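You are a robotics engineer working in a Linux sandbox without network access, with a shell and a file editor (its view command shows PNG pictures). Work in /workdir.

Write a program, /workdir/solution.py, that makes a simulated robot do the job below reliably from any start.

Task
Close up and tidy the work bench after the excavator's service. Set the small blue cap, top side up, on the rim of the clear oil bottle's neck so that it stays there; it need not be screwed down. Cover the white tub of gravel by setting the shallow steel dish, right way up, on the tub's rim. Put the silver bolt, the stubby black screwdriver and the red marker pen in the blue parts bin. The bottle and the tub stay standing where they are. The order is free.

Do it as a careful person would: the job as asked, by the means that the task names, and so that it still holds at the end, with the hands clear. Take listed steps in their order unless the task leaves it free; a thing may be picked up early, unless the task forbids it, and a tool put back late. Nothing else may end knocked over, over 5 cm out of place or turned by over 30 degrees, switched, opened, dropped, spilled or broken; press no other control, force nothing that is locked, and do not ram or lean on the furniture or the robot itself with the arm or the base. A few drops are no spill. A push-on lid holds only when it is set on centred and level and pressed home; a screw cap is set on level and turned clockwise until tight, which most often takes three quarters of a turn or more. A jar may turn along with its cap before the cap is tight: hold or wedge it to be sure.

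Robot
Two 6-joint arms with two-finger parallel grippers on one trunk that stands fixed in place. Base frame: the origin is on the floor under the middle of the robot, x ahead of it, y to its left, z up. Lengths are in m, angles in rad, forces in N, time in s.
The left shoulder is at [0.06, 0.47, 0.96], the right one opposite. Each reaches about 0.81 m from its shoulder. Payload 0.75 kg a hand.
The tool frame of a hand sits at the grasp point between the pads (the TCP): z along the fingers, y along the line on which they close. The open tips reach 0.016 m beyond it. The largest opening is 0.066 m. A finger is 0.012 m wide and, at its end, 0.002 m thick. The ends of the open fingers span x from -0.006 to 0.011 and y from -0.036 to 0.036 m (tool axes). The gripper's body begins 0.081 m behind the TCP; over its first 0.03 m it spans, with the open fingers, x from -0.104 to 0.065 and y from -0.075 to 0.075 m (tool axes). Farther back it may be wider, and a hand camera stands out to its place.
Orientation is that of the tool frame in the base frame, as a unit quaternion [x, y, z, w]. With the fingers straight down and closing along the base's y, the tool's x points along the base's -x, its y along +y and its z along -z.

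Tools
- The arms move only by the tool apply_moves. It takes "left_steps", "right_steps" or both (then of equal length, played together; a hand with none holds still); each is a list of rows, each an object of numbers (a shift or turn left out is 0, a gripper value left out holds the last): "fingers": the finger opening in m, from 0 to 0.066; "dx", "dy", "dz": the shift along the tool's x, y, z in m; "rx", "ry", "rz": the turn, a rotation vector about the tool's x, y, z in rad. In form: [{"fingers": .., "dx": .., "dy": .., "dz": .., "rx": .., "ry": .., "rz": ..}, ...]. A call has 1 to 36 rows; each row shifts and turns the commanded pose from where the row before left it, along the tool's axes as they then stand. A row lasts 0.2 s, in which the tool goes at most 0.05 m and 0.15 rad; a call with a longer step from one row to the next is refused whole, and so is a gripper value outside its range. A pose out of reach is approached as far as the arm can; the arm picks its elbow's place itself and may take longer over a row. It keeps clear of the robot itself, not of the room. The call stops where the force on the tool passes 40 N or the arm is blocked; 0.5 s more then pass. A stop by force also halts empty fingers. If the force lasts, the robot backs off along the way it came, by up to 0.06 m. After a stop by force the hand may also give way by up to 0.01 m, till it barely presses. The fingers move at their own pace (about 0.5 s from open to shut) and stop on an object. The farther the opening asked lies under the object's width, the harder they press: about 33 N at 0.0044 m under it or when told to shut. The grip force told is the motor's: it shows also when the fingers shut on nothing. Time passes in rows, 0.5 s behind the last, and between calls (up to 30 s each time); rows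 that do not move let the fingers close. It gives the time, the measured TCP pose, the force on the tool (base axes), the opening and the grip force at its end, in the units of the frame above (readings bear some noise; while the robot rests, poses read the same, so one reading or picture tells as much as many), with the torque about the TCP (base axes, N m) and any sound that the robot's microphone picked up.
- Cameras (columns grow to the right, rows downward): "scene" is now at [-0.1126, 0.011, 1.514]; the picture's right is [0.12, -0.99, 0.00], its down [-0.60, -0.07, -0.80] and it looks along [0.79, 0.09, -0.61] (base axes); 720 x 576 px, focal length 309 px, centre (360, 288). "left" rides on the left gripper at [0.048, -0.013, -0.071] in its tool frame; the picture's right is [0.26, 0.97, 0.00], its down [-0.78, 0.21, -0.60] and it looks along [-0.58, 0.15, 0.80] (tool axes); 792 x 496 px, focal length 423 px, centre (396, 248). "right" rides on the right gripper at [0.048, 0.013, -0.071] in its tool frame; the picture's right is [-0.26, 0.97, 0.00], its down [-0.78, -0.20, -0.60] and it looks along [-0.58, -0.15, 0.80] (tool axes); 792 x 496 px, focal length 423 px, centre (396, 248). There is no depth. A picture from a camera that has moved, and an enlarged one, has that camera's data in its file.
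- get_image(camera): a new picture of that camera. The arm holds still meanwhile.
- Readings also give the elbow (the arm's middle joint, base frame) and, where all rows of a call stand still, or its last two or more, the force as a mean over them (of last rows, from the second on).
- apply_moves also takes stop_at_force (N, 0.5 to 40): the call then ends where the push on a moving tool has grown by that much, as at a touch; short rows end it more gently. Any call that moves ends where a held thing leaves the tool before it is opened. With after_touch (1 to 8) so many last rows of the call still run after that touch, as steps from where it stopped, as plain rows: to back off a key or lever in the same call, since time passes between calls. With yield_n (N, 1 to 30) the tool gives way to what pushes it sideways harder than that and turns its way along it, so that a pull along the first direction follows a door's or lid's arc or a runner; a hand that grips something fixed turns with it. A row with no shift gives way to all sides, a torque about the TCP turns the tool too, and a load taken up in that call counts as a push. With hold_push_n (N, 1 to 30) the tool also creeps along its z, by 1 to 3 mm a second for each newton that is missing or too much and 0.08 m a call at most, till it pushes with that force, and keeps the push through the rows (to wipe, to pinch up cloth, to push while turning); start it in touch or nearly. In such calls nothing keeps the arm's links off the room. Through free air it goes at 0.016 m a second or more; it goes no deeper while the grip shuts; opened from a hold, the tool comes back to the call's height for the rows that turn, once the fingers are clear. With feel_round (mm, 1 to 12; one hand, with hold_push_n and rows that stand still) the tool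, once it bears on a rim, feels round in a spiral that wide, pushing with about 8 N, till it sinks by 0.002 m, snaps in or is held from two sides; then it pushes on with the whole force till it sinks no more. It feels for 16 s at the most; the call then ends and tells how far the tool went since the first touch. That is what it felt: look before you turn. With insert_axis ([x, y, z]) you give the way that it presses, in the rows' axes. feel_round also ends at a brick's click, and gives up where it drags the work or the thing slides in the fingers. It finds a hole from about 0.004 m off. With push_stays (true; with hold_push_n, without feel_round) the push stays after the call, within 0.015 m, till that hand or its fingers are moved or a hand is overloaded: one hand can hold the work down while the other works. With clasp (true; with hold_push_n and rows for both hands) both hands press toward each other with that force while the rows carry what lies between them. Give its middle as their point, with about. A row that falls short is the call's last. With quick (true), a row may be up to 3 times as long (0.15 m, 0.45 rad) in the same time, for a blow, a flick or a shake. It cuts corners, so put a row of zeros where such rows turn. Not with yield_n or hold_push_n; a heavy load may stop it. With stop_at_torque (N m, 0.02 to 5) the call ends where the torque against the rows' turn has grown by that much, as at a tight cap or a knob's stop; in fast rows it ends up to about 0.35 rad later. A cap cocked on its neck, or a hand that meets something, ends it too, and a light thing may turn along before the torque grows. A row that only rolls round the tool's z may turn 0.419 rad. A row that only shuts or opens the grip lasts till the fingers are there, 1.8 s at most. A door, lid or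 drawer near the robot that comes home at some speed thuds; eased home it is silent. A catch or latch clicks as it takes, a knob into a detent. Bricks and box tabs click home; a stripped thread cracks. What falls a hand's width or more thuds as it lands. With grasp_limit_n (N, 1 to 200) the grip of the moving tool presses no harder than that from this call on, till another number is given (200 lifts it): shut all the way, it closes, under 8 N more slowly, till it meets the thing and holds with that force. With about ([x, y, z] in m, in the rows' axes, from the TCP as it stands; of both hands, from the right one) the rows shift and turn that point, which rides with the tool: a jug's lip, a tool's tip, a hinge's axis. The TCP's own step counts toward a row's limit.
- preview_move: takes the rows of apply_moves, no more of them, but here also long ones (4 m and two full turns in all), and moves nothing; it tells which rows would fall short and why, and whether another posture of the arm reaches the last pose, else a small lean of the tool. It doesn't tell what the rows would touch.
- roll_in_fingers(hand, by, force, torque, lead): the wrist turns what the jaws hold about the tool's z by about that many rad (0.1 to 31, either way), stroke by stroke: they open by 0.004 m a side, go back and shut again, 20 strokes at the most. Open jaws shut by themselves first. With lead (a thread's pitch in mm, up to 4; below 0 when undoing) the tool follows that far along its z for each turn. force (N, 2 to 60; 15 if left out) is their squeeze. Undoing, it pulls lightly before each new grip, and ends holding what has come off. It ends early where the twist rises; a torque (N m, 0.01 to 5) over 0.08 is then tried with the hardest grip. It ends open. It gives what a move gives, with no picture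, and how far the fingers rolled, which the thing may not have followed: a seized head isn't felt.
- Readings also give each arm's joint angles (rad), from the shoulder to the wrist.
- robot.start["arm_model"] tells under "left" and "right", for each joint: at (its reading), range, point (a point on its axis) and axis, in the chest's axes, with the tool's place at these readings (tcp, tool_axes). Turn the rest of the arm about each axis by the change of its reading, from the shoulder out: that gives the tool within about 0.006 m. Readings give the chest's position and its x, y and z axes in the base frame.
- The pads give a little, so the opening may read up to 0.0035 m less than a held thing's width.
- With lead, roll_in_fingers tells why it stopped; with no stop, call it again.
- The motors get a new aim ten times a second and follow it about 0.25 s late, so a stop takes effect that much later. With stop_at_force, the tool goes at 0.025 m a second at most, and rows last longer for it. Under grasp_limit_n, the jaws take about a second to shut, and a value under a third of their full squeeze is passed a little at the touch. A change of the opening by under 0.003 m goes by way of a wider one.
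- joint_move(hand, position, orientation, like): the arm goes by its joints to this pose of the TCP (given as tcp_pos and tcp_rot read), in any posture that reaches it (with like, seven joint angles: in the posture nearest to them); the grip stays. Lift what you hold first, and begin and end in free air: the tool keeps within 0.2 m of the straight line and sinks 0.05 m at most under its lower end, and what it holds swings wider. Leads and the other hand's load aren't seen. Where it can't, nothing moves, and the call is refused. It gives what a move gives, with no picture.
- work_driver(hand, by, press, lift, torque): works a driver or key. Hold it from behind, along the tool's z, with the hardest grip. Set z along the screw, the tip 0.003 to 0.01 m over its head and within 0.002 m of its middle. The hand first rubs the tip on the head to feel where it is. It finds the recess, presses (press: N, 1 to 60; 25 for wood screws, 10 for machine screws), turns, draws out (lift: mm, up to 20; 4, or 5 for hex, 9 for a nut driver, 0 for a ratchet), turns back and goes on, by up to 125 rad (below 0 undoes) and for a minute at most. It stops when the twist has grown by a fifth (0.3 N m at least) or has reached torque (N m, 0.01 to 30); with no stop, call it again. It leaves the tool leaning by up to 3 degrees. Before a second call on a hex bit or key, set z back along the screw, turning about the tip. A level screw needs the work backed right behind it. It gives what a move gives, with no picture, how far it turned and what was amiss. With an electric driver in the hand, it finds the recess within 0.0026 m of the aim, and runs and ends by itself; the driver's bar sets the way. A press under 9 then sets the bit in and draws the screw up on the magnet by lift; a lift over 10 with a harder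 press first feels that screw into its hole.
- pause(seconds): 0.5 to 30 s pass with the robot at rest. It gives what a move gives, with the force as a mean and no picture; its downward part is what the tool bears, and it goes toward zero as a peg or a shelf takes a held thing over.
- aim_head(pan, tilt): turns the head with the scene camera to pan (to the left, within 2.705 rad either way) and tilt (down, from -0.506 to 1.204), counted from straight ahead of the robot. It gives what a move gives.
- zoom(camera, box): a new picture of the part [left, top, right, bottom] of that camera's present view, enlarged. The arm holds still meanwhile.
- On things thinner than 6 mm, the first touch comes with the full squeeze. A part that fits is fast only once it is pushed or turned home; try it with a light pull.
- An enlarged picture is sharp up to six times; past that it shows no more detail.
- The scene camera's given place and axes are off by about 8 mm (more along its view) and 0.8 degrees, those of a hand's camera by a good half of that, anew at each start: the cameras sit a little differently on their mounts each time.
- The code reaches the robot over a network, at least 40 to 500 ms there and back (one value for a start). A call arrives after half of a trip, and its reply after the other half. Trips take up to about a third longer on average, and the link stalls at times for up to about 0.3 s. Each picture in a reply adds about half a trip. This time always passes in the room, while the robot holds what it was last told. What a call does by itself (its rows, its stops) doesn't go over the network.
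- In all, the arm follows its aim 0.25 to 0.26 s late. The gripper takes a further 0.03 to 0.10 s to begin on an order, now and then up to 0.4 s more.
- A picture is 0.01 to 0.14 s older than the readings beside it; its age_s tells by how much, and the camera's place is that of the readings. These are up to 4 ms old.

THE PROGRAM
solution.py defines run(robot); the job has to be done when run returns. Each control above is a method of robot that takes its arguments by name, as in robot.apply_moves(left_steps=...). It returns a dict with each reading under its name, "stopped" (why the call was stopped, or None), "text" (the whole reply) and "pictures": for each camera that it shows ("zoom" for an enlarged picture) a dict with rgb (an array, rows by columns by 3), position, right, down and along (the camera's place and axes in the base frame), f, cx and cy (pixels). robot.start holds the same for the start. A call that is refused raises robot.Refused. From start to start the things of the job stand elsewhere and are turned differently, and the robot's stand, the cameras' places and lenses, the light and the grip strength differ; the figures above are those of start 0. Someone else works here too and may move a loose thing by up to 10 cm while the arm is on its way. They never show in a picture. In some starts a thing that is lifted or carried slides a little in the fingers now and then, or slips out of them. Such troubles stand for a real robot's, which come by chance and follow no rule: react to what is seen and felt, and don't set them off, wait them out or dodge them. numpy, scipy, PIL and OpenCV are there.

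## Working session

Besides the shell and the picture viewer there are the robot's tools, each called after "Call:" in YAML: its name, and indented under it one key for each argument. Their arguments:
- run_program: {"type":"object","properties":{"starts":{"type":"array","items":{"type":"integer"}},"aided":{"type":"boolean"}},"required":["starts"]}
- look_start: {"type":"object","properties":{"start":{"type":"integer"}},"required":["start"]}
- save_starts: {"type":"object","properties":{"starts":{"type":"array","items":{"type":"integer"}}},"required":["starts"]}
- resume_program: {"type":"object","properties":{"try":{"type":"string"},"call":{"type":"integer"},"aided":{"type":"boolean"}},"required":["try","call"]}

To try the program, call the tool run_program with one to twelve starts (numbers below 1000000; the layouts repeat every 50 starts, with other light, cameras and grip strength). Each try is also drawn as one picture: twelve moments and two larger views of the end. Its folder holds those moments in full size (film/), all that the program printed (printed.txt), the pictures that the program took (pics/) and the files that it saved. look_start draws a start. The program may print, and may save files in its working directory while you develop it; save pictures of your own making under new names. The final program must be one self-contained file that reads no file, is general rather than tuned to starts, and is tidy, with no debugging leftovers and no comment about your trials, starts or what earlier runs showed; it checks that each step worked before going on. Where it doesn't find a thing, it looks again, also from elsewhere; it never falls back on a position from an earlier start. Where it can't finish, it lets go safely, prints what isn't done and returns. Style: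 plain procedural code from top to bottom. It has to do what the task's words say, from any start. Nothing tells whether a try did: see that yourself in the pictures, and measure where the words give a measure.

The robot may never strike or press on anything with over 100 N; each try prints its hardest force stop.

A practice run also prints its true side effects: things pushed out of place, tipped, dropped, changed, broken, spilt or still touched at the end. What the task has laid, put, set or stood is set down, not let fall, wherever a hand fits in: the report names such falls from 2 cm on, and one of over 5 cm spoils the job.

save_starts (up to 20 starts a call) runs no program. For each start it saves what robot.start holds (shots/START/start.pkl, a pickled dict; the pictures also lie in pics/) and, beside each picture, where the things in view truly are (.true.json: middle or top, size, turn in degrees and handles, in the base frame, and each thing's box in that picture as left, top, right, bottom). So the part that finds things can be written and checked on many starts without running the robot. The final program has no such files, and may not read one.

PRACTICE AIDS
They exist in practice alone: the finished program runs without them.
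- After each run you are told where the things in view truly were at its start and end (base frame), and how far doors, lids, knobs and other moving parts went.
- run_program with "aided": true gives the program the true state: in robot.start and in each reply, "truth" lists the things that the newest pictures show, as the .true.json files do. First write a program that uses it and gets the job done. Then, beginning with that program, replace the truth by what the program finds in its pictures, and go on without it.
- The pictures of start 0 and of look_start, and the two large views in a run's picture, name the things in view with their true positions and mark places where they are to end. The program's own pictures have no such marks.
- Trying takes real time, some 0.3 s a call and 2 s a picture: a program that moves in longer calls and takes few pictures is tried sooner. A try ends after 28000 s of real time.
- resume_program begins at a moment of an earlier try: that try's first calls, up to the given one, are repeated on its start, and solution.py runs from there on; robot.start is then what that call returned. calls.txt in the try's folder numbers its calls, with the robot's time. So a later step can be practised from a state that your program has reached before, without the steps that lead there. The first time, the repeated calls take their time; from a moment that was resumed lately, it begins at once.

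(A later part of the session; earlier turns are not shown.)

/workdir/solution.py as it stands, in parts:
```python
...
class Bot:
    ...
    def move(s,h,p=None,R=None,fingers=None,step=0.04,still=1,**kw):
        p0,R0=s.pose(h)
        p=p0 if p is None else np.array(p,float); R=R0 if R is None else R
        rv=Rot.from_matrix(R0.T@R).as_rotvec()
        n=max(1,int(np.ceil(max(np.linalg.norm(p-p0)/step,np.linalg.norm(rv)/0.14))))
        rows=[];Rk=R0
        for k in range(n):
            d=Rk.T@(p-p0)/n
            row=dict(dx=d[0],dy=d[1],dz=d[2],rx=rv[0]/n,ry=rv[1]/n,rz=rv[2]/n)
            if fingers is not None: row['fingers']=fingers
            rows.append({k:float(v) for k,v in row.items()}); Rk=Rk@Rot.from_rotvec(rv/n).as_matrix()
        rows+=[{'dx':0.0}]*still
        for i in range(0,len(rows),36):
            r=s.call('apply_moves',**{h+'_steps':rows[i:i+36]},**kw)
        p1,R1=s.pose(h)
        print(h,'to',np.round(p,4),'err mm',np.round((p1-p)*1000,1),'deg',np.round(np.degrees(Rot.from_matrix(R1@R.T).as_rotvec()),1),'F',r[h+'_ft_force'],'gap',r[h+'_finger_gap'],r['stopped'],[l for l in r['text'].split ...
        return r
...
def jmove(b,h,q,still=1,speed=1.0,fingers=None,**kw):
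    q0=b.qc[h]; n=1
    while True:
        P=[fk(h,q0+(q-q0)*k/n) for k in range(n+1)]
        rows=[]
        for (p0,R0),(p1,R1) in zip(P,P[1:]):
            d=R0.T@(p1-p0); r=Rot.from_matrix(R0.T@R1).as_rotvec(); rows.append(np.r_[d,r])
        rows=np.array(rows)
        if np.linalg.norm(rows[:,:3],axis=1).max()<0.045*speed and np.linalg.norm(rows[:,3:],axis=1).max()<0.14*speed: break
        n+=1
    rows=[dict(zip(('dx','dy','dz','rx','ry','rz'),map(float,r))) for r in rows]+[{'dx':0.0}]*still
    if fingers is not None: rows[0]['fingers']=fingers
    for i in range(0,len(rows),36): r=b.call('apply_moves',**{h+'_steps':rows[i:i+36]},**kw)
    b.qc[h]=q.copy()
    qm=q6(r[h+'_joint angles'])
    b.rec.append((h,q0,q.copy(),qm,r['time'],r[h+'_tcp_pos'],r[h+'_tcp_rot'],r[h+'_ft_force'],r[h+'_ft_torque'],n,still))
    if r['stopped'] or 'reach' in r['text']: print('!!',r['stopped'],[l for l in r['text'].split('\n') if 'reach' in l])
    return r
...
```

View /workdir/view/m.png

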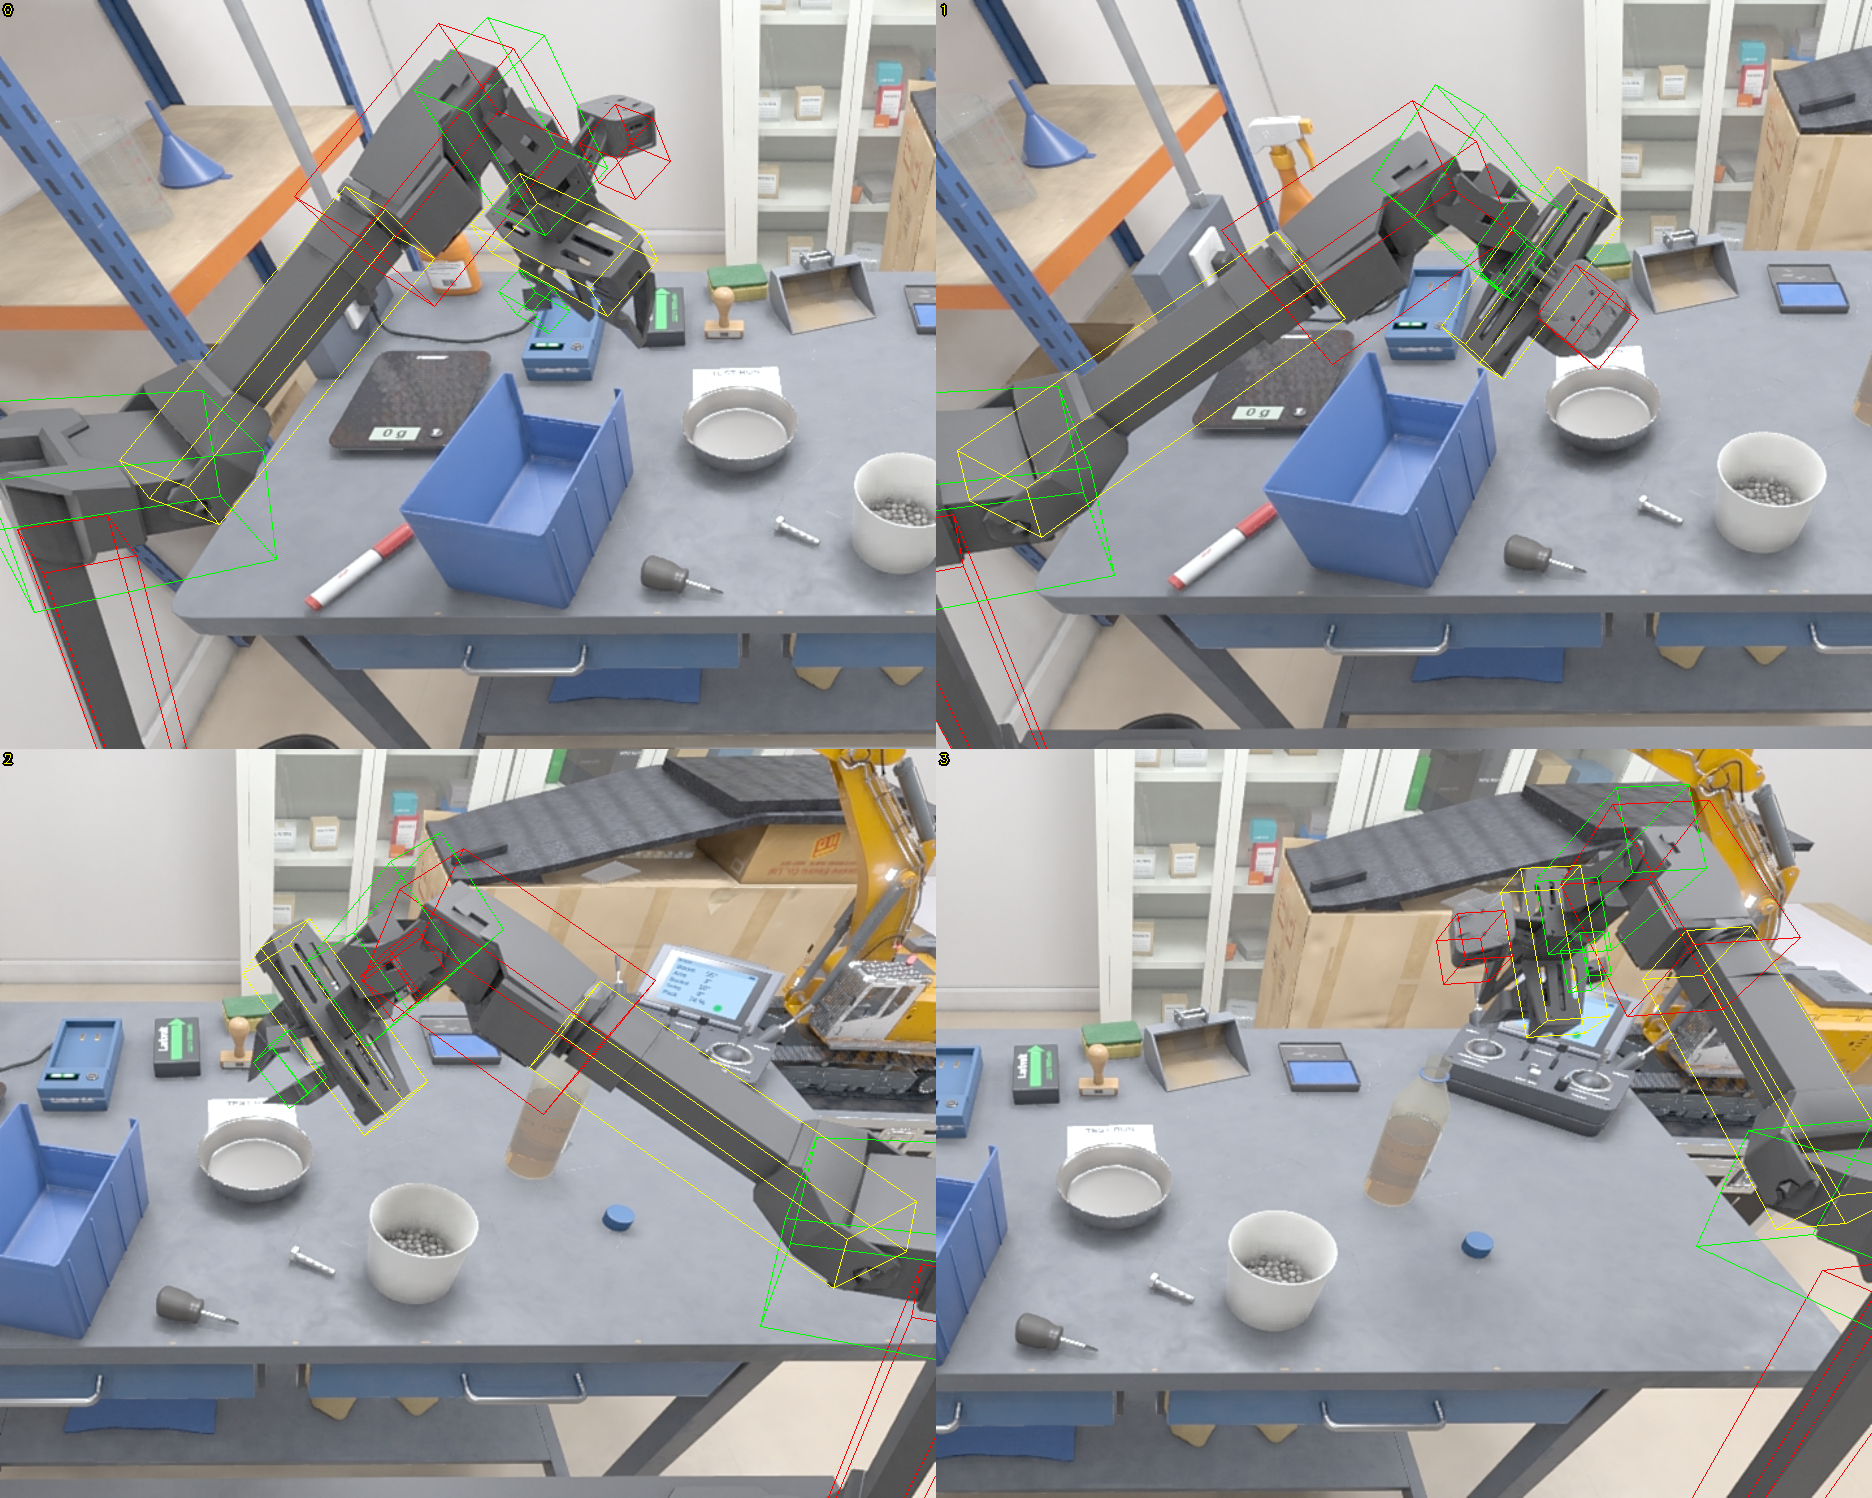

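```bash
cd /workdir; mkdir -p parts; cat > parts/p0_head.py <<'E'
"""Close up and tidy the work bench: cap on the bottle, dish on the tub, small parts in the bin."""
import itertools
from types import SimpleNamespace

import cv2
import numpy as np
from scipy.optimize import least_squares
from scipy.spatial.transform import Rotation

HANDS = ("left", "right")
BENCH_Z = 0.9
UP = np.array([0.0, 0.0, 1.0])


class Trouble(Exception):
    """A step that did not work and has to be tried anew."""


E
cat > parts/p1_arm.py <<'E'
# ---------------------------------------------------------------- geometry

def turn(axis, angle):
    """Rotation matrices about the x, y or z axis (0, 1 or 2)."""
    c, s = np.cos(angle), np.sin(angle)
    i, j = (axis + 1) % 3, (axis + 2) % 3
    m = np.zeros(np.shape(c) + (3, 3))
    m[..., axis, axis] = 1
    m[..., i, i], m[..., i, j], m[..., j, i], m[..., j, j] = c, -s, s, c
    return m


def rotation(vector):
    return Rotation.from_rotvec(vector).as_matrix()


def rotation_vector(matrix):
    return Rotation.from_matrix(matrix).as_rotvec()


def frame(position, axes):
    """Poses as 4 x 4 matrices."""
    position, axes = np.asarray(position, float), np.asarray(axes, float)
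    pose = np.zeros(np.broadcast_shapes(position.shape[:-1], axes.shape[:-2]) + (4, 4))
    pose[..., :3, :3], pose[..., :3, 3], pose[..., 3, 3] = axes, position, 1
    return pose


def shifted(pose, offset):
    return frame(pose[..., :3, 3] + offset, pose[..., :3, :3])


def carry(pose, points):
    """Points given in a pose's axes, in the base frame."""
    return points @ np.swapaxes(pose[..., :3, :3], -1, -2) + pose[..., None, :3, 3]


def length(vectors):
    return np.linalg.norm(vectors, axis=-1)


def unit(vectors):
    return vectors / np.maximum(length(vectors), 1e-9)[..., None]


def heading(angle):
    return np.stack([np.cos(angle), np.sin(angle), np.zeros(np.shape(angle))], -1)


def grid(*values):
    """All combinations of the values, one flat array for each argument."""
    return [a.ravel() for a in np.meshgrid(*values, indexing="ij")]


# ---------------------------------------------------------------- the arms

SHOULDER = {"left": np.array([0.06, 0.47, 0.96]), "right": np.array([0.06, -0.47, 0.96])}
JOINT_SIGN = {"left": np.array([-1, 1, 1, -1, 1, -1]), "right": np.ones(6)}
UPPER_ARM, FOREARM, WRIST = np.array([0.06, 0.0, 0.3]), 0.3, 0.2
JOINT_LOW = np.array([-1.5, -1.2, 0.42, -1.9, 0.25, -2.95])
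JOINT_HIGH = np.array([1.5, 1.12, 2.5, 1.9, 2.15, 2.95])
OPEN = 0.066


def link_frames(hand, q):
    """Poses of upper arm, forearm, wrist housing and tool."""
    q = np.asarray(q)
    upper = turn(2, q[..., 0]) @ turn(1, q[..., 1])
    elbow = SHOULDER[hand] + upper @ UPPER_ARM
    fore = upper @ turn(1, q[..., 2] - np.pi / 2)
    wrist = elbow + fore[..., 0] * FOREARM
    housing = fore @ turn(0, q[..., 3])
    tool = housing @ turn(1, q[..., 4]) @ turn(0, q[..., 5]) @ turn(1, np.pi / 2)
    return (frame(SHOULDER[hand], upper), frame(elbow, fore), frame(wrist, housing),
            frame(wrist + tool[..., 2] * WRIST, tool))


def tool_at(hand, q):
    return link_frames(hand, q)[3]


def joints_for(hand, pose):
    """Joint angles for tool poses, elbow up; NaN where the arm does not get there."""
    axes = pose[..., :3, :3]
    wrist = pose[..., :3, 3] - axes[..., 2] * WRIST - SHOULDER[hand]
    upper, bend = length(UPPER_ARM), np.arctan2(UPPER_ARM[0], UPPER_ARM[2])
    cosine = (length(wrist) ** 2 - upper ** 2 - FOREARM ** 2) / (2 * upper * FOREARM)
    elbow = np.arccos(np.clip(cosine, -1, 1))
    rise = (np.arctan2(wrist[..., 2], length(wrist[..., :2]))
            + np.arctan2(FOREARM * np.sin(elbow), upper + FOREARM * np.cos(elbow)))
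    waist = np.arctan2(wrist[..., 1], wrist[..., 0])
    fore = turn(2, waist) @ turn(1, elbow - rise)
    m = np.swapaxes(fore, -1, -2) @ axes @ turn(1, -np.pi / 2)
    q = np.stack([waist, np.pi / 2 - bend - rise, elbow + bend,
                  np.arctan2(m[..., 1, 0], -m[..., 2, 0]),
                  np.arccos(np.clip(m[..., 0, 0], -1, 1)),
                  np.arctan2(m[..., 0, 1], m[..., 0, 2])], -1)
    return np.where(((q > JOINT_LOW) & (q < JOINT_HIGH)).all(-1)[..., None], q, np.nan)


def bearing(hand, point):
    """Direction of a point as seen from the shoulder."""
    away = np.asarray(point)[..., :2] - SHOULDER[hand][:2]
    return np.arctan2(away[..., 1], away[..., 0])


def pointing(direction, lean, roll):
    """Tool axes: fingers down, leaning out toward a direction, rolled about themselves."""
    return turn(2, direction) @ turn(1, np.pi - lean) @ turn(2, roll)


def weight_torques(hand, q):
    """Rough torque of the arm's own weight on each joint, in N m."""
    _, fore, housing, tool = link_frames(hand, q)
    elbow, wrist, tcp = ((f[:3, 3] - SHOULDER[hand]) @ heading(q[0]) for f in (fore, housing, tool))
    grip = (wrist + tcp) / 2
    return np.array([0, 7.8 * elbow + 4.3 * wrist + 8.8 * grip,
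                     3.9 * wrist + 8.8 * grip - 12.7 * elbow, 0, 8.8 * (grip - wrist), 0])


def joint_errors(S, hand, q, calibration=None):
    """How far the joints truly lie from their readings."""
    numbers = (S.calibration if calibration is None else calibration)[ARM_PART[hand]]
    return numbers[:6] + numbers[12:18] * weight_torques(hand, q)


def read_joints(S, hand):
    return np.delete(S.reply[hand + "_joint angles"], 2) * JOINT_SIGN[hand]


def true_joints(S, hand):
    q = read_joints(S, hand)
    return q + joint_errors(S, hand, q)


def true_tool(S, hand):
    return tool_at(hand, true_joints(S, hand))


def finger_gap(S, hand):
    return S.reply[hand + "_finger_gap"]


def trailing(hand, q):
    """Reading minus aim of each joint after a move up and after a move down its scale."""
    shoulder = 0.006 * max(weight_torques(hand, q)[1], 1.5)
    return (-np.array([0.003, 0.002, 0.010, 0.003, 0.003, 0.003]),
            np.array([0.003, shoulder, 0.008, 0.003, 0.007, 0.003]))


def tool_rows(hand, aims, pace):
    """Rows of apply_moves that take the tool through these joint angles."""
    aims = np.array(aims)
    poses = tool_at(hand, aims)
    steps = np.linalg.inv(poses[:-1]) @ poses[1:]
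    effort = np.maximum(length(steps[:, :3, 3]) / 0.044, length(rotation_vector(steps[:, :3, :3])) / 0.13)
    effort = np.r_[0, np.cumsum(effort / pace + 1e-6)]
    marks = np.linspace(0, effort[-1], int(effort[-1]) + 2)
    poses = tool_at(hand, np.stack([np.interp(marks, effort, joint) for joint in aims.T], -1))
    steps = np.linalg.inv(poses[:-1]) @ poses[1:]
    rows = np.c_[steps[:, :3, 3], rotation_vector(steps[:, :3, :3])]
    return [dict(zip(("dx", "dy", "dz", "rx", "ry", "rz"), map(float, row))) for row in rows]


def send(S, hand, rows, **options):
    for first in range(0, len(rows), 36):
        S.reply = S.robot.apply_moves(**{hand + "_steps": rows[first:first + 36]}, **options)
        if S.reply["stopped"]:
            break
    return S.reply["stopped"]


def follow(S, hand, waypoints, pace=1.0, **options):
    """Move through true joint angles, aiming ahead by what each joint will trail."""
    here, lag = read_joints(S, hand), S.lag[hand].copy()
    aims = [here - lag]
    for q in waypoints:
        q = q - joint_errors(S, hand, q)
        lag = np.where(np.abs(q - here) < 0.002, lag, np.where(q > here, *trailing(hand, q)))
        parts = int(np.abs(q - here).max() / 0.05) + 1
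        for share in np.linspace(0, 1, parts + 1)[1:]:
            aims.append(here + share * (q - here) - lag)
        here = q
    stopped = send(S, hand, tool_rows(hand, aims, pace) + [{"dx": 0.0}], **options)
    here = read_joints(S, hand)
    S.lag[hand] = np.clip(here - aims[-1], *trailing(hand, here))
    if stopped:
        S.lag[hand] = np.mean(trailing(hand, here), 0)
    return stopped


def miss(S, hand, q):
    """Distance of the fingertips and the gripper's body from where these joints put them."""
    points = np.array([[0, 0, 0.01], [0.03, 0, 0], [0, 0.03, -0.03]])
    return length(carry(true_tool(S, hand), points) - carry(tool_at(hand, q), points)).max()


def settle(S, hand, q, tolerance=0.0012, tries=5):
    for _ in range(tries):
        if miss(S, hand, q) < tolerance:
            break
        follow(S, hand, [q], pace=0.5)
    return miss(S, hand, q)


def set_fingers(S, hand, opening, **options):
    send(S, hand, [{"fingers": float(opening)}] + [{"dx": 0.0}] * 2, **options)
    return finger_gap(S, hand)


E
cat > parts/p2_cam.py <<'E'
# ---------------------------------------------------------------- cameras and their calibration

MOUNT = {"left": frame([0.048, -0.0127, -0.071], rotation([-0.5436, -0.4189, 1.2644])),
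         "right": frame([0.048, 0.0127, -0.071], rotation([-0.4482, -0.5828, 1.7590]))}
# The calibration holds shift and turn of the scene camera, then for each arm the offsets
# of its joints, shift and turn of its camera, and how its joints give under load.
ARM_PART = {"left": slice(6, 24), "right": slice(24, 42)}
CALIBRATION_SPREAD = np.array([0.008] * 3 + [0.014] * 3 + 2 * (
    [0.01, 0.01, 0.015, 0.04, 0.04, 0.05] + [0.004] * 3 + [0.007] * 3 + [0.001, 0.001, 0.002, 0.001, 0.01, 0.001]))
CELL = 0.001
MAP_CORNER, MAP_SHAPE = np.array([0.95, 0.85]), (780, 1700)


def camera_of(picture):
    axes = np.stack([picture["right"], picture["down"], picture["along"]], 1)
    return SimpleNamespace(pose=frame(picture["position"], Rotation.from_matrix(axes).as_matrix()),
                           f=picture["f"], centre=np.array([picture["cx"], picture["cy"]]) - 0.5)


def project(camera, points):
    local = (points - camera.pose[:3, 3]) @ camera.pose[:3, :3]
    return camera.centre + camera.f * local[..., :2] / np.maximum(local[..., 2:], 0.005)


def on_level(camera, pixels, height=BENCH_Z):
    """Where the rays of these pixels meet a level plane."""
    rays = (np.asarray(pixels) - camera.centre) / camera.f @ camera.pose[:3, :2].T + camera.pose[:3, 2]
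    return camera.pose[:3, 3] + rays * (height - camera.pose[2, 3]) / np.minimum(rays[..., 2:], -1e-3)


def mount_of(hand, calibration):
    numbers = calibration[ARM_PART[hand]]
    return frame(MOUNT[hand][:3, 3] + numbers[6:9], rotation(numbers[9:12]) @ MOUNT[hand][:3, :3])


def true_camera(S, shot, calibration=None):
    """The camera of a shot, corrected by the calibration."""
    calibration = S.calibration if calibration is None else calibration
    pose = shot.given.pose
    if shot.hand is None:
        pose = frame(pose[:3, 3] + calibration[:3], rotation(calibration[3:6]) @ pose[:3, :3])
    else:
        true = tool_at(shot.hand, shot.q + joint_errors(S, shot.hand, shot.q, calibration))
        pose = true @ shot.rest @ mount_of(shot.hand, calibration)
    return SimpleNamespace(pose=pose, f=shot.given.f, centre=shot.given.centre)


def scene_shot(S, around=None):
    """Enlarged scene pictures joined into one: of the whole bench, or around some points."""
    scale, width, height = 4, 180, 144
    rgb, seen = np.zeros((2 * height * scale, 720 * scale, 3), np.uint8), np.zeros((2 * height * scale, 720 * scale), bool)
    corners = list(itertools.product(range(0, 720, width), (height, 2 * height)))
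    if around is not None:
        pixels = project(true_camera(S, S.scene), around) / scale + [0, height]
        low, high = pixels.min(0), pixels.max(0)
        spans = []
        for a, b, size, first, last in zip(low, high, (width, height), (0, height), (720, 3 * height)):
            count = int((b - a) / size) + 1
            start = (a + b - count * size) / 2
            spans.append({int(np.clip(start + k * size, first, last - size)) for k in range(count)})
        corners = list(itertools.product(*spans))
    for left, top in corners:
        picture = S.robot.zoom(camera="scene", box=[left, top, left + width, top + height])["pictures"]["zoom"]
        window = np.s_[(top - height) * scale:top * scale, left * scale:(left + width) * scale]
        rgb[window], seen[window] = picture["rgb"], True
    given = camera_of(picture)
    given.centre = given.centre + np.array([left, top - height]) * scale
    return SimpleNamespace(hand=None, given=given, rgb=rgb, seen=seen)


def hand_shot(S, hand):
    picture = S.robot.get_image(camera=hand)["pictures"][hand]
    given, q = camera_of(picture), read_joints(S, hand)
    rest = np.linalg.inv(tool_at(hand, q)) @ given.pose @ np.linalg.inv(MOUNT[hand])
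    shot = SimpleNamespace(hand=hand, given=given, rgb=picture["rgb"], q=q, rest=rest, gap=finger_gap(S, hand))
    shot.seen = ~finger_mask(S, shot)
    return shot


def finger_mask(S, shot):
    return cv2.dilate((cv2.GaussianBlur(shot.rgb, (0, 0), 2).max(2) < 60).astype(np.uint8), np.ones((9, 9))) > 0


def cell_points(view, cells):
    """Bench points of a top view's cells (column, row)."""
    cells = np.asarray(cells, float)
    return np.concatenate([view.corner - cells[..., ::-1] * CELL, np.full(cells.shape[:-1] + (1,), BENCH_Z)], -1)


def top_view(S, shot):
    """A shot redrawn on the bench's plane, with far things at the top."""
    camera = true_camera(S, shot)
    rows, columns = np.nonzero(shot.seen[::8, ::8])
    points = on_level(camera, 8 * np.c_[columns, rows])[:, :2]
    reach = 2.2 * (camera.pose[2, 3] - BENCH_Z)
    points = np.r_[points[length(points - camera.pose[:2, 3]) < reach], [camera.pose[:2, 3]][:shot.hand is not None] or points[:1]]
    cells = np.clip((MAP_CORNER - points) / CELL, 0, MAP_SHAPE).astype(int)
    first = np.minimum(cells.min(0), np.array(MAP_SHAPE) - 16)
    size = np.maximum(cells.max(0) - first, 16)
    view = SimpleNamespace(shot=shot, camera=camera, first=first, corner=MAP_CORNER - first * CELL)
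    points = cell_points(view, np.stack(np.meshgrid(np.arange(size[1]), np.arange(size[0])), -1))
    pixels = project(camera, points).astype(np.float32)
    view.rgb = cv2.remap(shot.rgb, pixels, None, cv2.INTER_LINEAR).astype(np.float32)
    view.seen = cv2.remap(shot.seen.astype(np.uint8) * 255, pixels, None, cv2.INTER_LINEAR) == 255
    view.seen &= length(points[..., :2] - camera.pose[:2, 3]) < reach
    return view


def blur(image, sigma):
    return cv2.GaussianBlur(image.astype(np.float32), (0, 0), sigma)


def masked_blur(image, mask, sigma):
    return blur(image * mask, sigma) / np.maximum(blur(mask, sigma), 1e-3)


def morph(mask, operation, size):
    kernel = cv2.getStructuringElement(cv2.MORPH_ELLIPSE, (size, size))
    return cv2.morphologyEx(mask.astype(np.uint8), operation, kernel) > 0


def tones(rgb):
    """Brightness, blue against red and green against both, on a log scale."""
    red, green, blue = np.moveaxis(np.log(rgb + 4.0), -1, 0)
    return np.stack([(red + green + blue) / 3, blue - red, green - (red + blue) / 2], -1)


def bench_grain(view):
    """The mottling of the bare bench top in a view, and where the bench is bare."""
    tone = tones(blur(view.rgb, 1.0))
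    light = blur(tone[..., 0], 1.5)
    smooth = view.seen & (np.hypot(*np.gradient(light)) < 0.02)
    greyish = smooth & (light > np.log(55)) & (np.abs(tone[..., 1] - 0.17) < 0.28)
    if greyish.sum() < 2000:
        return np.zeros_like(light), np.zeros_like(smooth)
    bare = smooth & (np.abs(tone - np.median(tone[greyish], 0)) < [0.4, 0.08, 0.04]).all(-1)
    bare = morph(morph(bare, cv2.MORPH_ERODE, 7), cv2.MORPH_OPEN, 15)
    grain = masked_blur(tone[..., 0], bare, 1.2) - masked_blur(tone[..., 0], bare, 5)
    grain = (grain - masked_blur(grain, bare, 5)) * bare
    return grain / np.sqrt(masked_blur(grain ** 2, bare, 12) + 0.002 ** 2), bare


def draw_map(S):
    """The scene camera's picture of the bench's mottling, which hand pictures are matched to."""
    view = top_view(S, S.scene)
    grain = np.zeros(MAP_SHAPE, np.float32)
    (top, left), (rows, columns) = view.first, view.seen.shape
    grain[top:top + rows, left:left + columns] = bench_grain(view)[0]
    S.map = SimpleNamespace(grain=grain, corner=MAP_CORNER, camera=view.camera)


def match_grain(S, view, reach):
    """Patches of bench that a hand's view shares with the map: cells in the map, here and there."""
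    half, found = 22, []
    grain, bare = bench_grain(view)
    padded = np.pad(S.map.grain, reach)
    step = int(np.clip(np.sqrt(bare.sum() / 120), 10, 40))
    for row, column in zip(*grid(*(np.arange(half, size - half, step) for size in bare.shape))):
        window = np.s_[row - half:row + half + 1, column - half:column + half + 1]
        patch, weight = grain[window], bare[window].astype(np.float32)
        if weight.mean() < 0.65:
            continue
        top, left = view.first + (row - half, column - half)
        area = padded[top:top + 2 * (half + reach) + 1, left:left + 2 * (half + reach) + 1]
        energy = np.maximum(cv2.matchTemplate(area ** 2, weight, cv2.TM_CCORR), 0.4 * weight.sum())
        fit = cv2.matchTemplate(area, patch, cv2.TM_CCORR) / np.sqrt(energy * (patch ** 2).sum() + 1e-6)
        _, best, _, (i, j) = cv2.minMaxLoc(fit)
        if best > 0.4 and 0 < min(i, j) and max(i, j) < 2 * reach:
            here = np.array([left, top]) + half
            slip = np.array([i + peak_offset(*fit[j, i - 1:i + 2]), j + peak_offset(*fit[j - 1:j + 2, i])]) - reach
            found.append((here, here + slip))
    return np.array(found).reshape(-1, 2, 2)


def peak_offset(before, peak, after):
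    return (before - after) / np.minimum(2 * (before + after - 2 * peak), -1e-9)


def tie_to_map(S, shot, reach):
    """Pixels of a hand's shot and of the scene picture that show the same spots of the bench."""
    view = top_view(S, shot)
    pairs = match_grain(S, view, reach)
    if len(pairs) < 8:
        return None
    here, there = pairs[:, 0].astype(np.float32), pairs[:, 1].astype(np.float32)
    _, agree = cv2.estimateAffine2D(here, there, ransacReprojThreshold=1.0 + reach / 20, maxIters=3000)
    keep = np.flatnonzero(agree) if agree is not None else []
    if len(keep) < max(8, 0.25 * len(pairs)):
        return None
    keep = keep[np.linspace(0, len(keep) - 1, min(len(keep), 40)).astype(int)]
    return SimpleNamespace(shot=shot, pixels=project(view.camera, cell_points(S.map, here[keep])),
                           scene_pixels=project(S.map.camera, cell_points(S.map, there[keep])))


def calibration_misfit(calibration, S):
    scene = true_camera(S, S.scene, calibration)
    misfit = [calibration / CALIBRATION_SPREAD]
    for tie in S.ties:
        seen = on_level(true_camera(S, tie.shot, calibration), tie.pixels)
        misfit.append((seen - on_level(scene, tie.scene_pixels))[:, :2].ravel() / 0.002)
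    return np.concatenate(misfit)


def refit_calibration(S):
    S.calibration = least_squares(calibration_misfit, S.calibration, args=(S,), loss="soft_l1",
                                  x_scale=CALIBRATION_SPREAD, max_nfev=6).x


E
cat > dev/dbg.py <<'E'
import pickle, time
class Logged:
    def __init__(s,robot):
        s._r=robot; s.start=robot.start; s.Refused=robot.Refused; s.log=[('start',{},robot.start)]; s.truth={}; s.n=0; s.pic=2
        for t in robot.start.get('truth') or []: s.truth[t['name']]=t
    def __getattr__(s,name):
        def f(**kw):
            r=getattr(s._r,name)(**kw); s.n+=1
            for t in r.get('truth') or []: s.truth[t['name']]=dict(t,call=s.n)
            s.log.append((name,kw,r))
            if r.get('stopped') or 'out of reach' in r['text']: print('   !! call',s.n,r.get('stopped'),[l for l in r['text'].split('\n') if 'reach' in l])
            return r
        return f
    def save(s):
        out=[]
        for name,kw,r in s.log:
            e={k:v for k,v in r.items() if k!='pictures'}
            e['pictures']={c:dict(p,rgb=cv2.imencode('.png',p['rgb'])[1]) for c,p in r.get('pictures',{}).items()}
            out.append((name,kw,e))
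        pickle.dump(out,open('log.pkl','wb'))
np.set_printoptions(suppress=True,linewidth=200,precision=4)
E
cat > dev/e4.py <<'E'
def run(robot):
    robot=Logged(robot)
    S=SimpleNamespace(robot=robot,reply=robot.start,calibration=np.zeros(42),lag={h:np.zeros(6) for h in HANDS},ties=[])
    def go(h,p,lean,roll,direction=None,tol=0.0012):
        p=np.array(p,float)
        q=joints_for(h,frame(p,pointing(bearing(h,p) if direction is None else direction,lean,roll)))
        if np.isnan(q).any(): print('no ik',h,p,lean,roll); return False
        n=robot.n; follow(S,h,[q]); m0=miss(S,h,q); m=settle(S,h,q,tol) 
        print(h,p,lean,roll,'miss %.1f -> %.1f'%(m0*1000,m*1000),robot.n-n)
        return True
    try:
        for h in HANDS: go(h,[0.3,SHOULDER[h][1],1.19],0,0,tol=0.01)
        S.reply=robot.aim_head(pan=0.0,tilt=0.77)
        S.scene=scene_shot(S); draw_map(S)
        shots=[]
        for h in HANDS:
            sg=1 if h=='left' else -1
            for p,lean,roll in (([0.33,0.42,1.17],0,0),([0.5,0.40,1.17],0.3,1.5),([0.42,0.12,1.17],0.35,0),([0.5,0.1,1.17],0.6,-1.0),([0.42,0.2,1.17],0.2,2.6),([0.42,0.25,1.17],0.2,-1.4)):
                if go(h,np.array(p)*[1,sg,1],lean,roll*sg):
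                    shot=hand_shot(S,h); shots.append(shot); t0=time.time()
                    tie=tie_to_map(S,shot,60)
                    if tie: S.ties.append(tie); refit_calibration(S)
                    print('   tie',tie and len(tie.pixels),round(time.time()-t0,2))
            go(h,[0.3,SHOULDER[h][1],1.19],0,0,tol=0.01)
        for k in range(2):
            draw_map(S); S.ties=[t for t in (tie_to_map(S,s,6) for s in shots) if t]; refit_calibration(S)
            print(len(S.ties),np.sqrt(np.mean(calibration_misfit(S.calibration,S)[42:]**2))*2)
            c=S.calibration; print(c[:3]*1000,np.degrees(c[3:6]))
            for h in HANDS: y=c[ARM_PART[h]]; print(np.degrees(y[:6]),y[6:9]*1000,np.degrees(y[9:12]),np.degrees(y[12:]))
        cam=true_camera(S,S.scene)
        h='left'; p=np.array([0.27,0.17,1.19])
        u,v=project(cam,p+[0,0,0.08])/4+[0,144]; box=[int(u-120),max(0,int(v-96)),int(u-120)+240,max(0,int(v-96))+192]
        robot.zoom(camera='scene',box=box)
        for lean,rolls,gap in ((0,np.linspace(-2.8,2.8,11),0.066),(0.7,np.linspace(2.8,-2.8,7),0.066),(0,np.linspace(-2.8,2.8,9),0.02)):
            set_fingers(S,h,gap)
            for roll in rolls:
                if go(h,p+[0,0,0.08]-pointing(bearing(h,p),lean,0)[:,2]*-0.08,lean,roll,tol=0.01): robot.zoom(camera='scene',box=box)
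        for h in HANDS:
            go(h,[0.36,0.1 if h=='left' else -0.42,1.17],0.2,0)
            for gap in (0.066,0.05,0.034,0.018,0.008,0):
                set_fingers(S,h,gap); hand_shot(S,h)
            set_fingers(S,h,OPEN)
        pickle.dump(S.calibration,open('cal.pkl','wb'))
    finally:
        robot.save()
E
cat parts/p0_head.py parts/p1_arm.py parts/p2_cam.py dev/dbg.py dev/e4.py > solution.py; python3 -c "
import solution as s, numpy as np, pickle
d=pickle.load(open('shots/19/start.pkl','rb'))
for h in s.HANDS:
    q=np.delete(d[h+'_joint angles'],2)*s.JOINT_SIGN[h]; T=s.tool_at(h,q); print(T,d[h+'_tcp_pos'],q,s.joints_for(h,T),s.weight_torques(h,q))
"
```

```text
[[-1.      0.     -0.0043  0.2491]
 [-0.      1.      0.0072  0.15  ]
 [ 0.0043  0.0072 -1.      1.2105]
 [ 0.      0.      0.      1.    ]] [0.2487, 0.1503, 1.2108] [-1.037  0.234  0.724 -0.     2.192 -1.037] [nan nan nan nan nan nan] [ 0.      5.8812  3.1093  0.     -0.0074  0.    ]
[[-1.      0.0014 -0.0074  0.3005]
 [ 0.0014  1.      0.0019 -0.4696]
 [ 0.0074  0.0019 -1.      1.1581]
 [ 0.      0.      0.      1.    ]] [0.3, -0.47, 1.1584] [ 0.    -0.337  1.585  0.002  1.901  0.002] [ 0.    -0.337  1.585  0.002  1.901  0.002] [ 0.      2.8307  3.6067  0.     -0.0065  0.    ]
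```

```bash
cd /workdir; sed -i 's/p=np.array(\[0.27,0.17,1.19\])/p=np.array([0.25,0.19,1.17])/' dev/e4.py; cat parts/p0_head.py parts/p1_arm.py parts/p2_cam.py dev/dbg.py dev/e4.py > solution.py
```

```text
(no output)
```

Call:
run_program:
  starts: [2]
  aided: true

```text
start 2: the program ran to its end; ended at 217 s after 164 calls; force stops 0; side effects: none; picture: runs/006_start2/film.png
truly, at the start (base frame, m): lid middle [0.54, -0.5, 0.908], turned -90.0 degrees; bottle of hydraulic oil middle [0.405, -0.352, 0.994], turned -82.0 degrees; steel parts dish middle [0.62, -0.04, 0.921], turned -90.0 degrees; tub of model gravel middle [0.515, -0.214, 0.943], turned 100.0 degrees; marker pen middle [0.381, 0.328, 0.909], turned -110.0 degrees; parts bin middle [0.67, 0.18, 0.962], turned -5.0 degrees; stubby screwdriver middle [0.423, 0.043, 0.916], turned 178.0 degrees; bolt middle [0.401, -0.139, 0.909], turned 128.0 degrees; kitchen scale tare button middle [0.634, 0.355, 0.919], slid to -0.0 (shut 0.0, open 0.002); right bench drawer middle [0.518, -0.37, 0.789], slid to 0.0 (shut 0.0, open 0.34)
truly, at the end (base frame, m): lid middle [0.54, -0.5, 0.908], turned -90.0 degrees; bottle of hydraulic oil middle [0.405, -0.352, 0.994], turned -82.0 degrees; steel parts dish middle [0.62, -0.04, 0.921], turned -90.0 degrees; tub of model gravel middle [0.515, -0.214, 0.943], turned 100.0 degrees; marker pen middle [0.381, 0.328, 0.909], turned -110.0 degrees; parts bin middle [0.67, 0.18, 0.962], turned -5.0 degrees; stubby screwdriver middle [0.423, 0.043, 0.916], turned 178.0 degrees; bolt middle [0.401, -0.139, 0.909], turned 128.0 degrees; right bench drawer middle [0.518, -0.37, 0.789], slid to 0.0 (shut 0.0, open 0.34);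 left bench drawer middle [0.518, 0.215, 0.789], slid to 0.0 (shut 0.0, open 0.34)
truly, parts that move: kitchen scale tare button slides from 0 (shut) to 2 (open) mm: -0 at the start, -0 to -0 on the way, -0 at the end; right bench drawer slides from 0 (shut) to 340 (open) mm: 0 at the start, 0 to 0 on the way, 0 at the end; left bench drawer slides from 0 (shut) to 340 (open) mm: 0 at the start, 0 to 0 on the way, 0 at the end
 tie 40 0.83
right [ 0.42 -0.25  1.17] 0.2 1.4 miss 2.8 -> 1.1 4
   tie 40 0.82
right [ 0.3  -0.47  1.19] 0 0 miss 3.2 -> 3.2 1
12 0.5254478995845193
[ 2.3348 12.6745 -3.7642] [ 0.1904  0.4528 -0.8024]
[-1.5506  0.0921 -0.0614  3.2383  0.1689 -0.7348] [-2.6779 -0.558   8.0122] [-0.2234  0.3534  0.0072] [ 0.      0.0349 -0.1763 -0.      0.0352 -0.    ]
[-1.3077  0.2793 -0.1935  1.5185  2.916  -2.6991] [-3.0521  4.1333 -3.818 ] [-0.5552  0.5013 -0.0814] [ 0.      0.0043  0.1397  0.     -0.598   0.    ]
12 0.5102988455221467
[ 2.72   12.4683 -3.8592] [ 0.1984  0.4694 -0.7871]
[-1.5539  0.1465 -0.1373  3.2342  0.1815 -0.7598] [-2.4189 -0.3765  8.0757] [-0.184  0.317  0.003] [ 0.      0.0317 -0.1644 -0.      0.0922  0.    ]
[-1.307   0.1692 -0.1707  1.5301  2.7467 -2.7291] [-3.0343  4.3221 -4.073 ] [-0.5217  0.4956 -0.0752] [-0.      0.01    0.1975  0.     -0.6516  0.    ]
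left [0.25 0.19 1.17] 0 -2.8 miss 3.8 -> 3.8 1
left [0.25 0.19 1.17] 0 -2.2399999999999998 miss 2.3 -> 2.3 1
left [0.25 0.19 1.17] 0 -1.68 miss 2.4 -> 2.4 1
left [0.25 0.19 1.17] 0 -1.12 miss 1.2 -> 1.2 1
left [0.25 0.19 1.17] 0 -0.56 miss 2.3 -> 2.3 1
left [0.25 0.19 1.17] 0 0.0 miss 1.7 -> 1.7 1
left [0.25 0.19 1.17] 0 0.5599999999999996 miss 1.3 -> 1.3 1
left [0.25 0.19 1.17] 0 1.1199999999999997 miss 1.5 -> 1.5 1
left [0.25 0.19 1.17] 0 1.6799999999999997 miss 1.9 -> 1.9 1
left [0.25 0.19 1.17] 0 2.2399999999999993 miss 1.1 -> 1.1 1
left [0.25 0.19 1.17] 0 2.8 miss 1.1 -> 1.1 1
left [0.2789 0.1474 1.1888] 0.7 2.8 miss 1.4 -> 1.4 1
left [0.2789 0.1474 1.1888] 0.7 1.8666666666666667 miss 1.7 -> 1.7 1
left [0.2789 0.1474 1.1888] 0.7 0.9333333333333333 miss 2.0 -> 2.0 1
left [0.2789 0.1474 1.1888] 0.7 0.0 miss 1.7 -> 1.7 1
left [0.2789 0.1474 1.1888] 0.7 -0.9333333333333331 miss 2.8 -> 2.8 1
left [0.2789 0.1474 1.1888] 0.7 -1.8666666666666663 miss 1.3 -> 1.3 1
left [0.2789 0.1474 1.1888] 0.7 -2.8 miss 1.4 -> 1.4 1
left [0.25 0.19 1.17] 0 -2.8 miss 1.6 -> 1.6 1
left [0.25 0.19 1.17] 0 -2.0999999999999996 miss 1.0 -> 1.0 1
left [0.25 0.19 1.17] 0 -1.4 miss 2.0 -> 2.0 1
left [0.25 0.19 1.17] 0 -0.7000000000000002 miss 1.3 -> 1.3 1
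left [0.25 0.19 1.17] 0 0.0 miss 1.0 -> 1.0 1
left [0.25 0.19 1.17] 0 0.7000000000000002 miss 1.0 -> 1.0 1
left [0.25 0.19 1.17] 0 1.3999999999999995 miss 2.9 -> 2.9 1
left [0.25 0.19 1.17] 0 2.0999999999999996 miss 1.5 -> 1.5 1
left [0.25 0.19 1.17] 0 2.8 miss 1.7 -> 1.7 1
left [0.36 0.1  1.17] 0.2 0 miss 3.3 -> 0.7 3
right [ 0.36 -0.42  1.17] 0.2 0 miss 4.5 -> 0.8 4
```

```bash
cd /workdir; cat runs/006_start2/printed.txt | cut -c1-220
```

```text
left [0.3  0.47 1.19] 0 0 miss 2.0 -> 2.0 1
right [ 0.3  -0.47  1.19] 0 0 miss 1.5 -> 1.5 1
left [0.33 0.42 1.17] 0 0 miss 2.9 -> 0.6 5
   tie 24 0.49
left [0.5  0.4  1.17] 0.3 1.5 miss 3.8 -> 1.1 3
   tie 38 0.4
left [0.42 0.12 1.17] 0.35 0 miss 1.5 -> 0.9 4
   tie 40 0.42
left [0.5  0.1  1.17] 0.6 -1.0 miss 1.6 -> 4.4 6
   tie 40 0.47
left [0.42 0.2  1.17] 0.2 2.6 miss 2.7 -> 0.6 4
   tie 40 0.46
left [0.42 0.25 1.17] 0.2 -1.4 miss 1.0 -> 1.0 1
   tie 40 0.63
left [0.3  0.47 1.19] 0 0 miss 2.9 -> 2.9 1
right [ 0.33 -0.42  1.17] 0 0 miss 2.9 -> 1.1 3
   tie 40 0.66
right [ 0.5  -0.4   1.17] 0.3 -1.5 miss 2.9 -> 2.1 6
   tie 40 0.6
right [ 0.42 -0.12  1.17] 0.35 0 miss 4.7 -> 0.6 3
   tie 40 0.71
right [ 0.5  -0.1   1.17] 0.6 1.0 miss 5.5 -> 2.1 6
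   tie 40 0.59
right [ 0.42 -0.2   1.17] 0.2 -2.6 miss 2.8 -> 1.0 3
   tie 40 0.83
right [ 0.42 -0.25  1.17] 0.2 1.4 miss 2.8 -> 1.1 4
   tie 40 0.82
right [ 0.3  -0.47  1.19] 0 0 miss 3.2 -> 3.2 1
12 0.5254478995845193
[ 2.3348 12.6745 -3.7642] [ 0.1904  0.4528 -0.8024]
[-1.5506  0.0921 -0.0614  3.2383  0.1689 -0.7348] [-2.6779 -0.558   8.0122] [-0.2234  0.3534  0.0072] [ 0.      0.0349 -0.1763 -0.      0.0352 -0.    ]
[-1.3077  0.2793 -0.1935  1.5185  2.916  -2.6991] [-3.0521  4.1333 -3.818 ] [-0.5552  0.5013 -0.0814] [ 0.      0.0043  0.1397  0.     -0.598   0.    ]
12 0.5102988455221467
[ 2.72   12.4683 -3.8592] [ 0.1984  0.4694 -0.7871]
[-1.5539  0.1465 -0.1373  3.2342  0.1815 -0.7598] [-2.4189 -0.3765  8.0757] [-0.184  0.317  0.003] [ 0.      0.0317 -0.1644 -0.      0.0922  0.    ]
[-1.307   0.1692 -0.1707  1.5301  2.7467 -2.7291] [-3.0343  4.3221 -4.073 ] [-0.5217  0.4956 -0.0752] [-0.      0.01    0.1975  0.     -0.6516  0.    ]
left [0.25 0.19 1.17] 0 -2.8 miss 3.8 -> 3.8 1
left [0.25 0.19 1.17] 0 -2.2399999999999998 miss 2.3 -> 2.3 1
left [0.25 0.19 1.17] 0 -1.68 miss 2.4 -> 2.4 1
left [0.25 0.19 1.17] 0 -1.12 miss 1.2 -> 1.2 1
left [0.25 0.19 1.17] 0 -0.56 miss 2.3 -> 2.3 1
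left [0.25 0.19 1.17] 0 0.0 miss 1.7 -> 1.7 1
left [0.25 0.19 1.17] 0 0.5599999999999996 miss 1.3 -> 1.3 1
left [0.25 0.19 1.17] 0 1.1199999999999997 miss 1.5 -> 1.5 1
left [0.25 0.19 1.17] 0 1.6799999999999997 miss 1.9 -> 1.9 1
left [0.25 0.19 1.17] 0 2.2399999999999993 miss 1.1 -> 1.1 1
left [0.25 0.19 1.17] 0 2.8 miss 1.1 -> 1.1 1
left [0.2789 0.1474 1.1888] 0.7 2.8 miss 1.4 -> 1.4 1
left [0.2789 0.1474 1.1888] 0.7 1.8666666666666667 miss 1.7 -> 1.7 1
left [0.2789 0.1474 1.1888] 0.7 0.9333333333333333 miss 2.0 -> 2.0 1
left [0.2789 0.1474 1.1888] 0.7 0.0 miss 1.7 -> 1.7 1
left [0.2789 0.1474 1.1888] 0.7 -0.9333333333333331 miss 2.8 -> 2.8 1
left [0.2789 0.1474 1.1888] 0.7 -1.8666666666666663 miss 1.3 -> 1.3 1
left [0.2789 0.1474 1.1888] 0.7 -2.8 miss 1.4 -> 1.4 1
left [0.25 0.19 1.17] 0 -2.8 miss 1.6 -> 1.6 1
left [0.25 0.19 1.17] 0 -2.0999999999999996 miss 1.0 -> 1.0 1
left [0.25 0.19 1.17] 0 -1.4 miss 2.0 -> 2.0 1
left [0.25 0.19 1.17] 0 -0.7000000000000002 miss 1.3 -> 1.3 1
left [0.25 0.19 1.17] 0 0.0 miss 1.0 -> 1.0 1
left [0.25 0.19 1.17] 0 0.7000000000000002 miss 1.0 -> 1.0 1
left [0.25 0.19 1.17] 0 1.3999999999999995 miss 2.9 -> 2.9 1
left [0.25 0.19 1.17] 0 2.0999999999999996 miss 1.5 -> 1.5 1
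left [0.25 0.19 1.17] 0 2.8 miss 1.7 -> 1.7 1
left [0.36 0.1  1.17] 0.2 0 miss 3.3 -> 0.7 3
right [ 0.36 -0.42  1.17] 0.2 0 miss 4.5 -> 0.8 4
```

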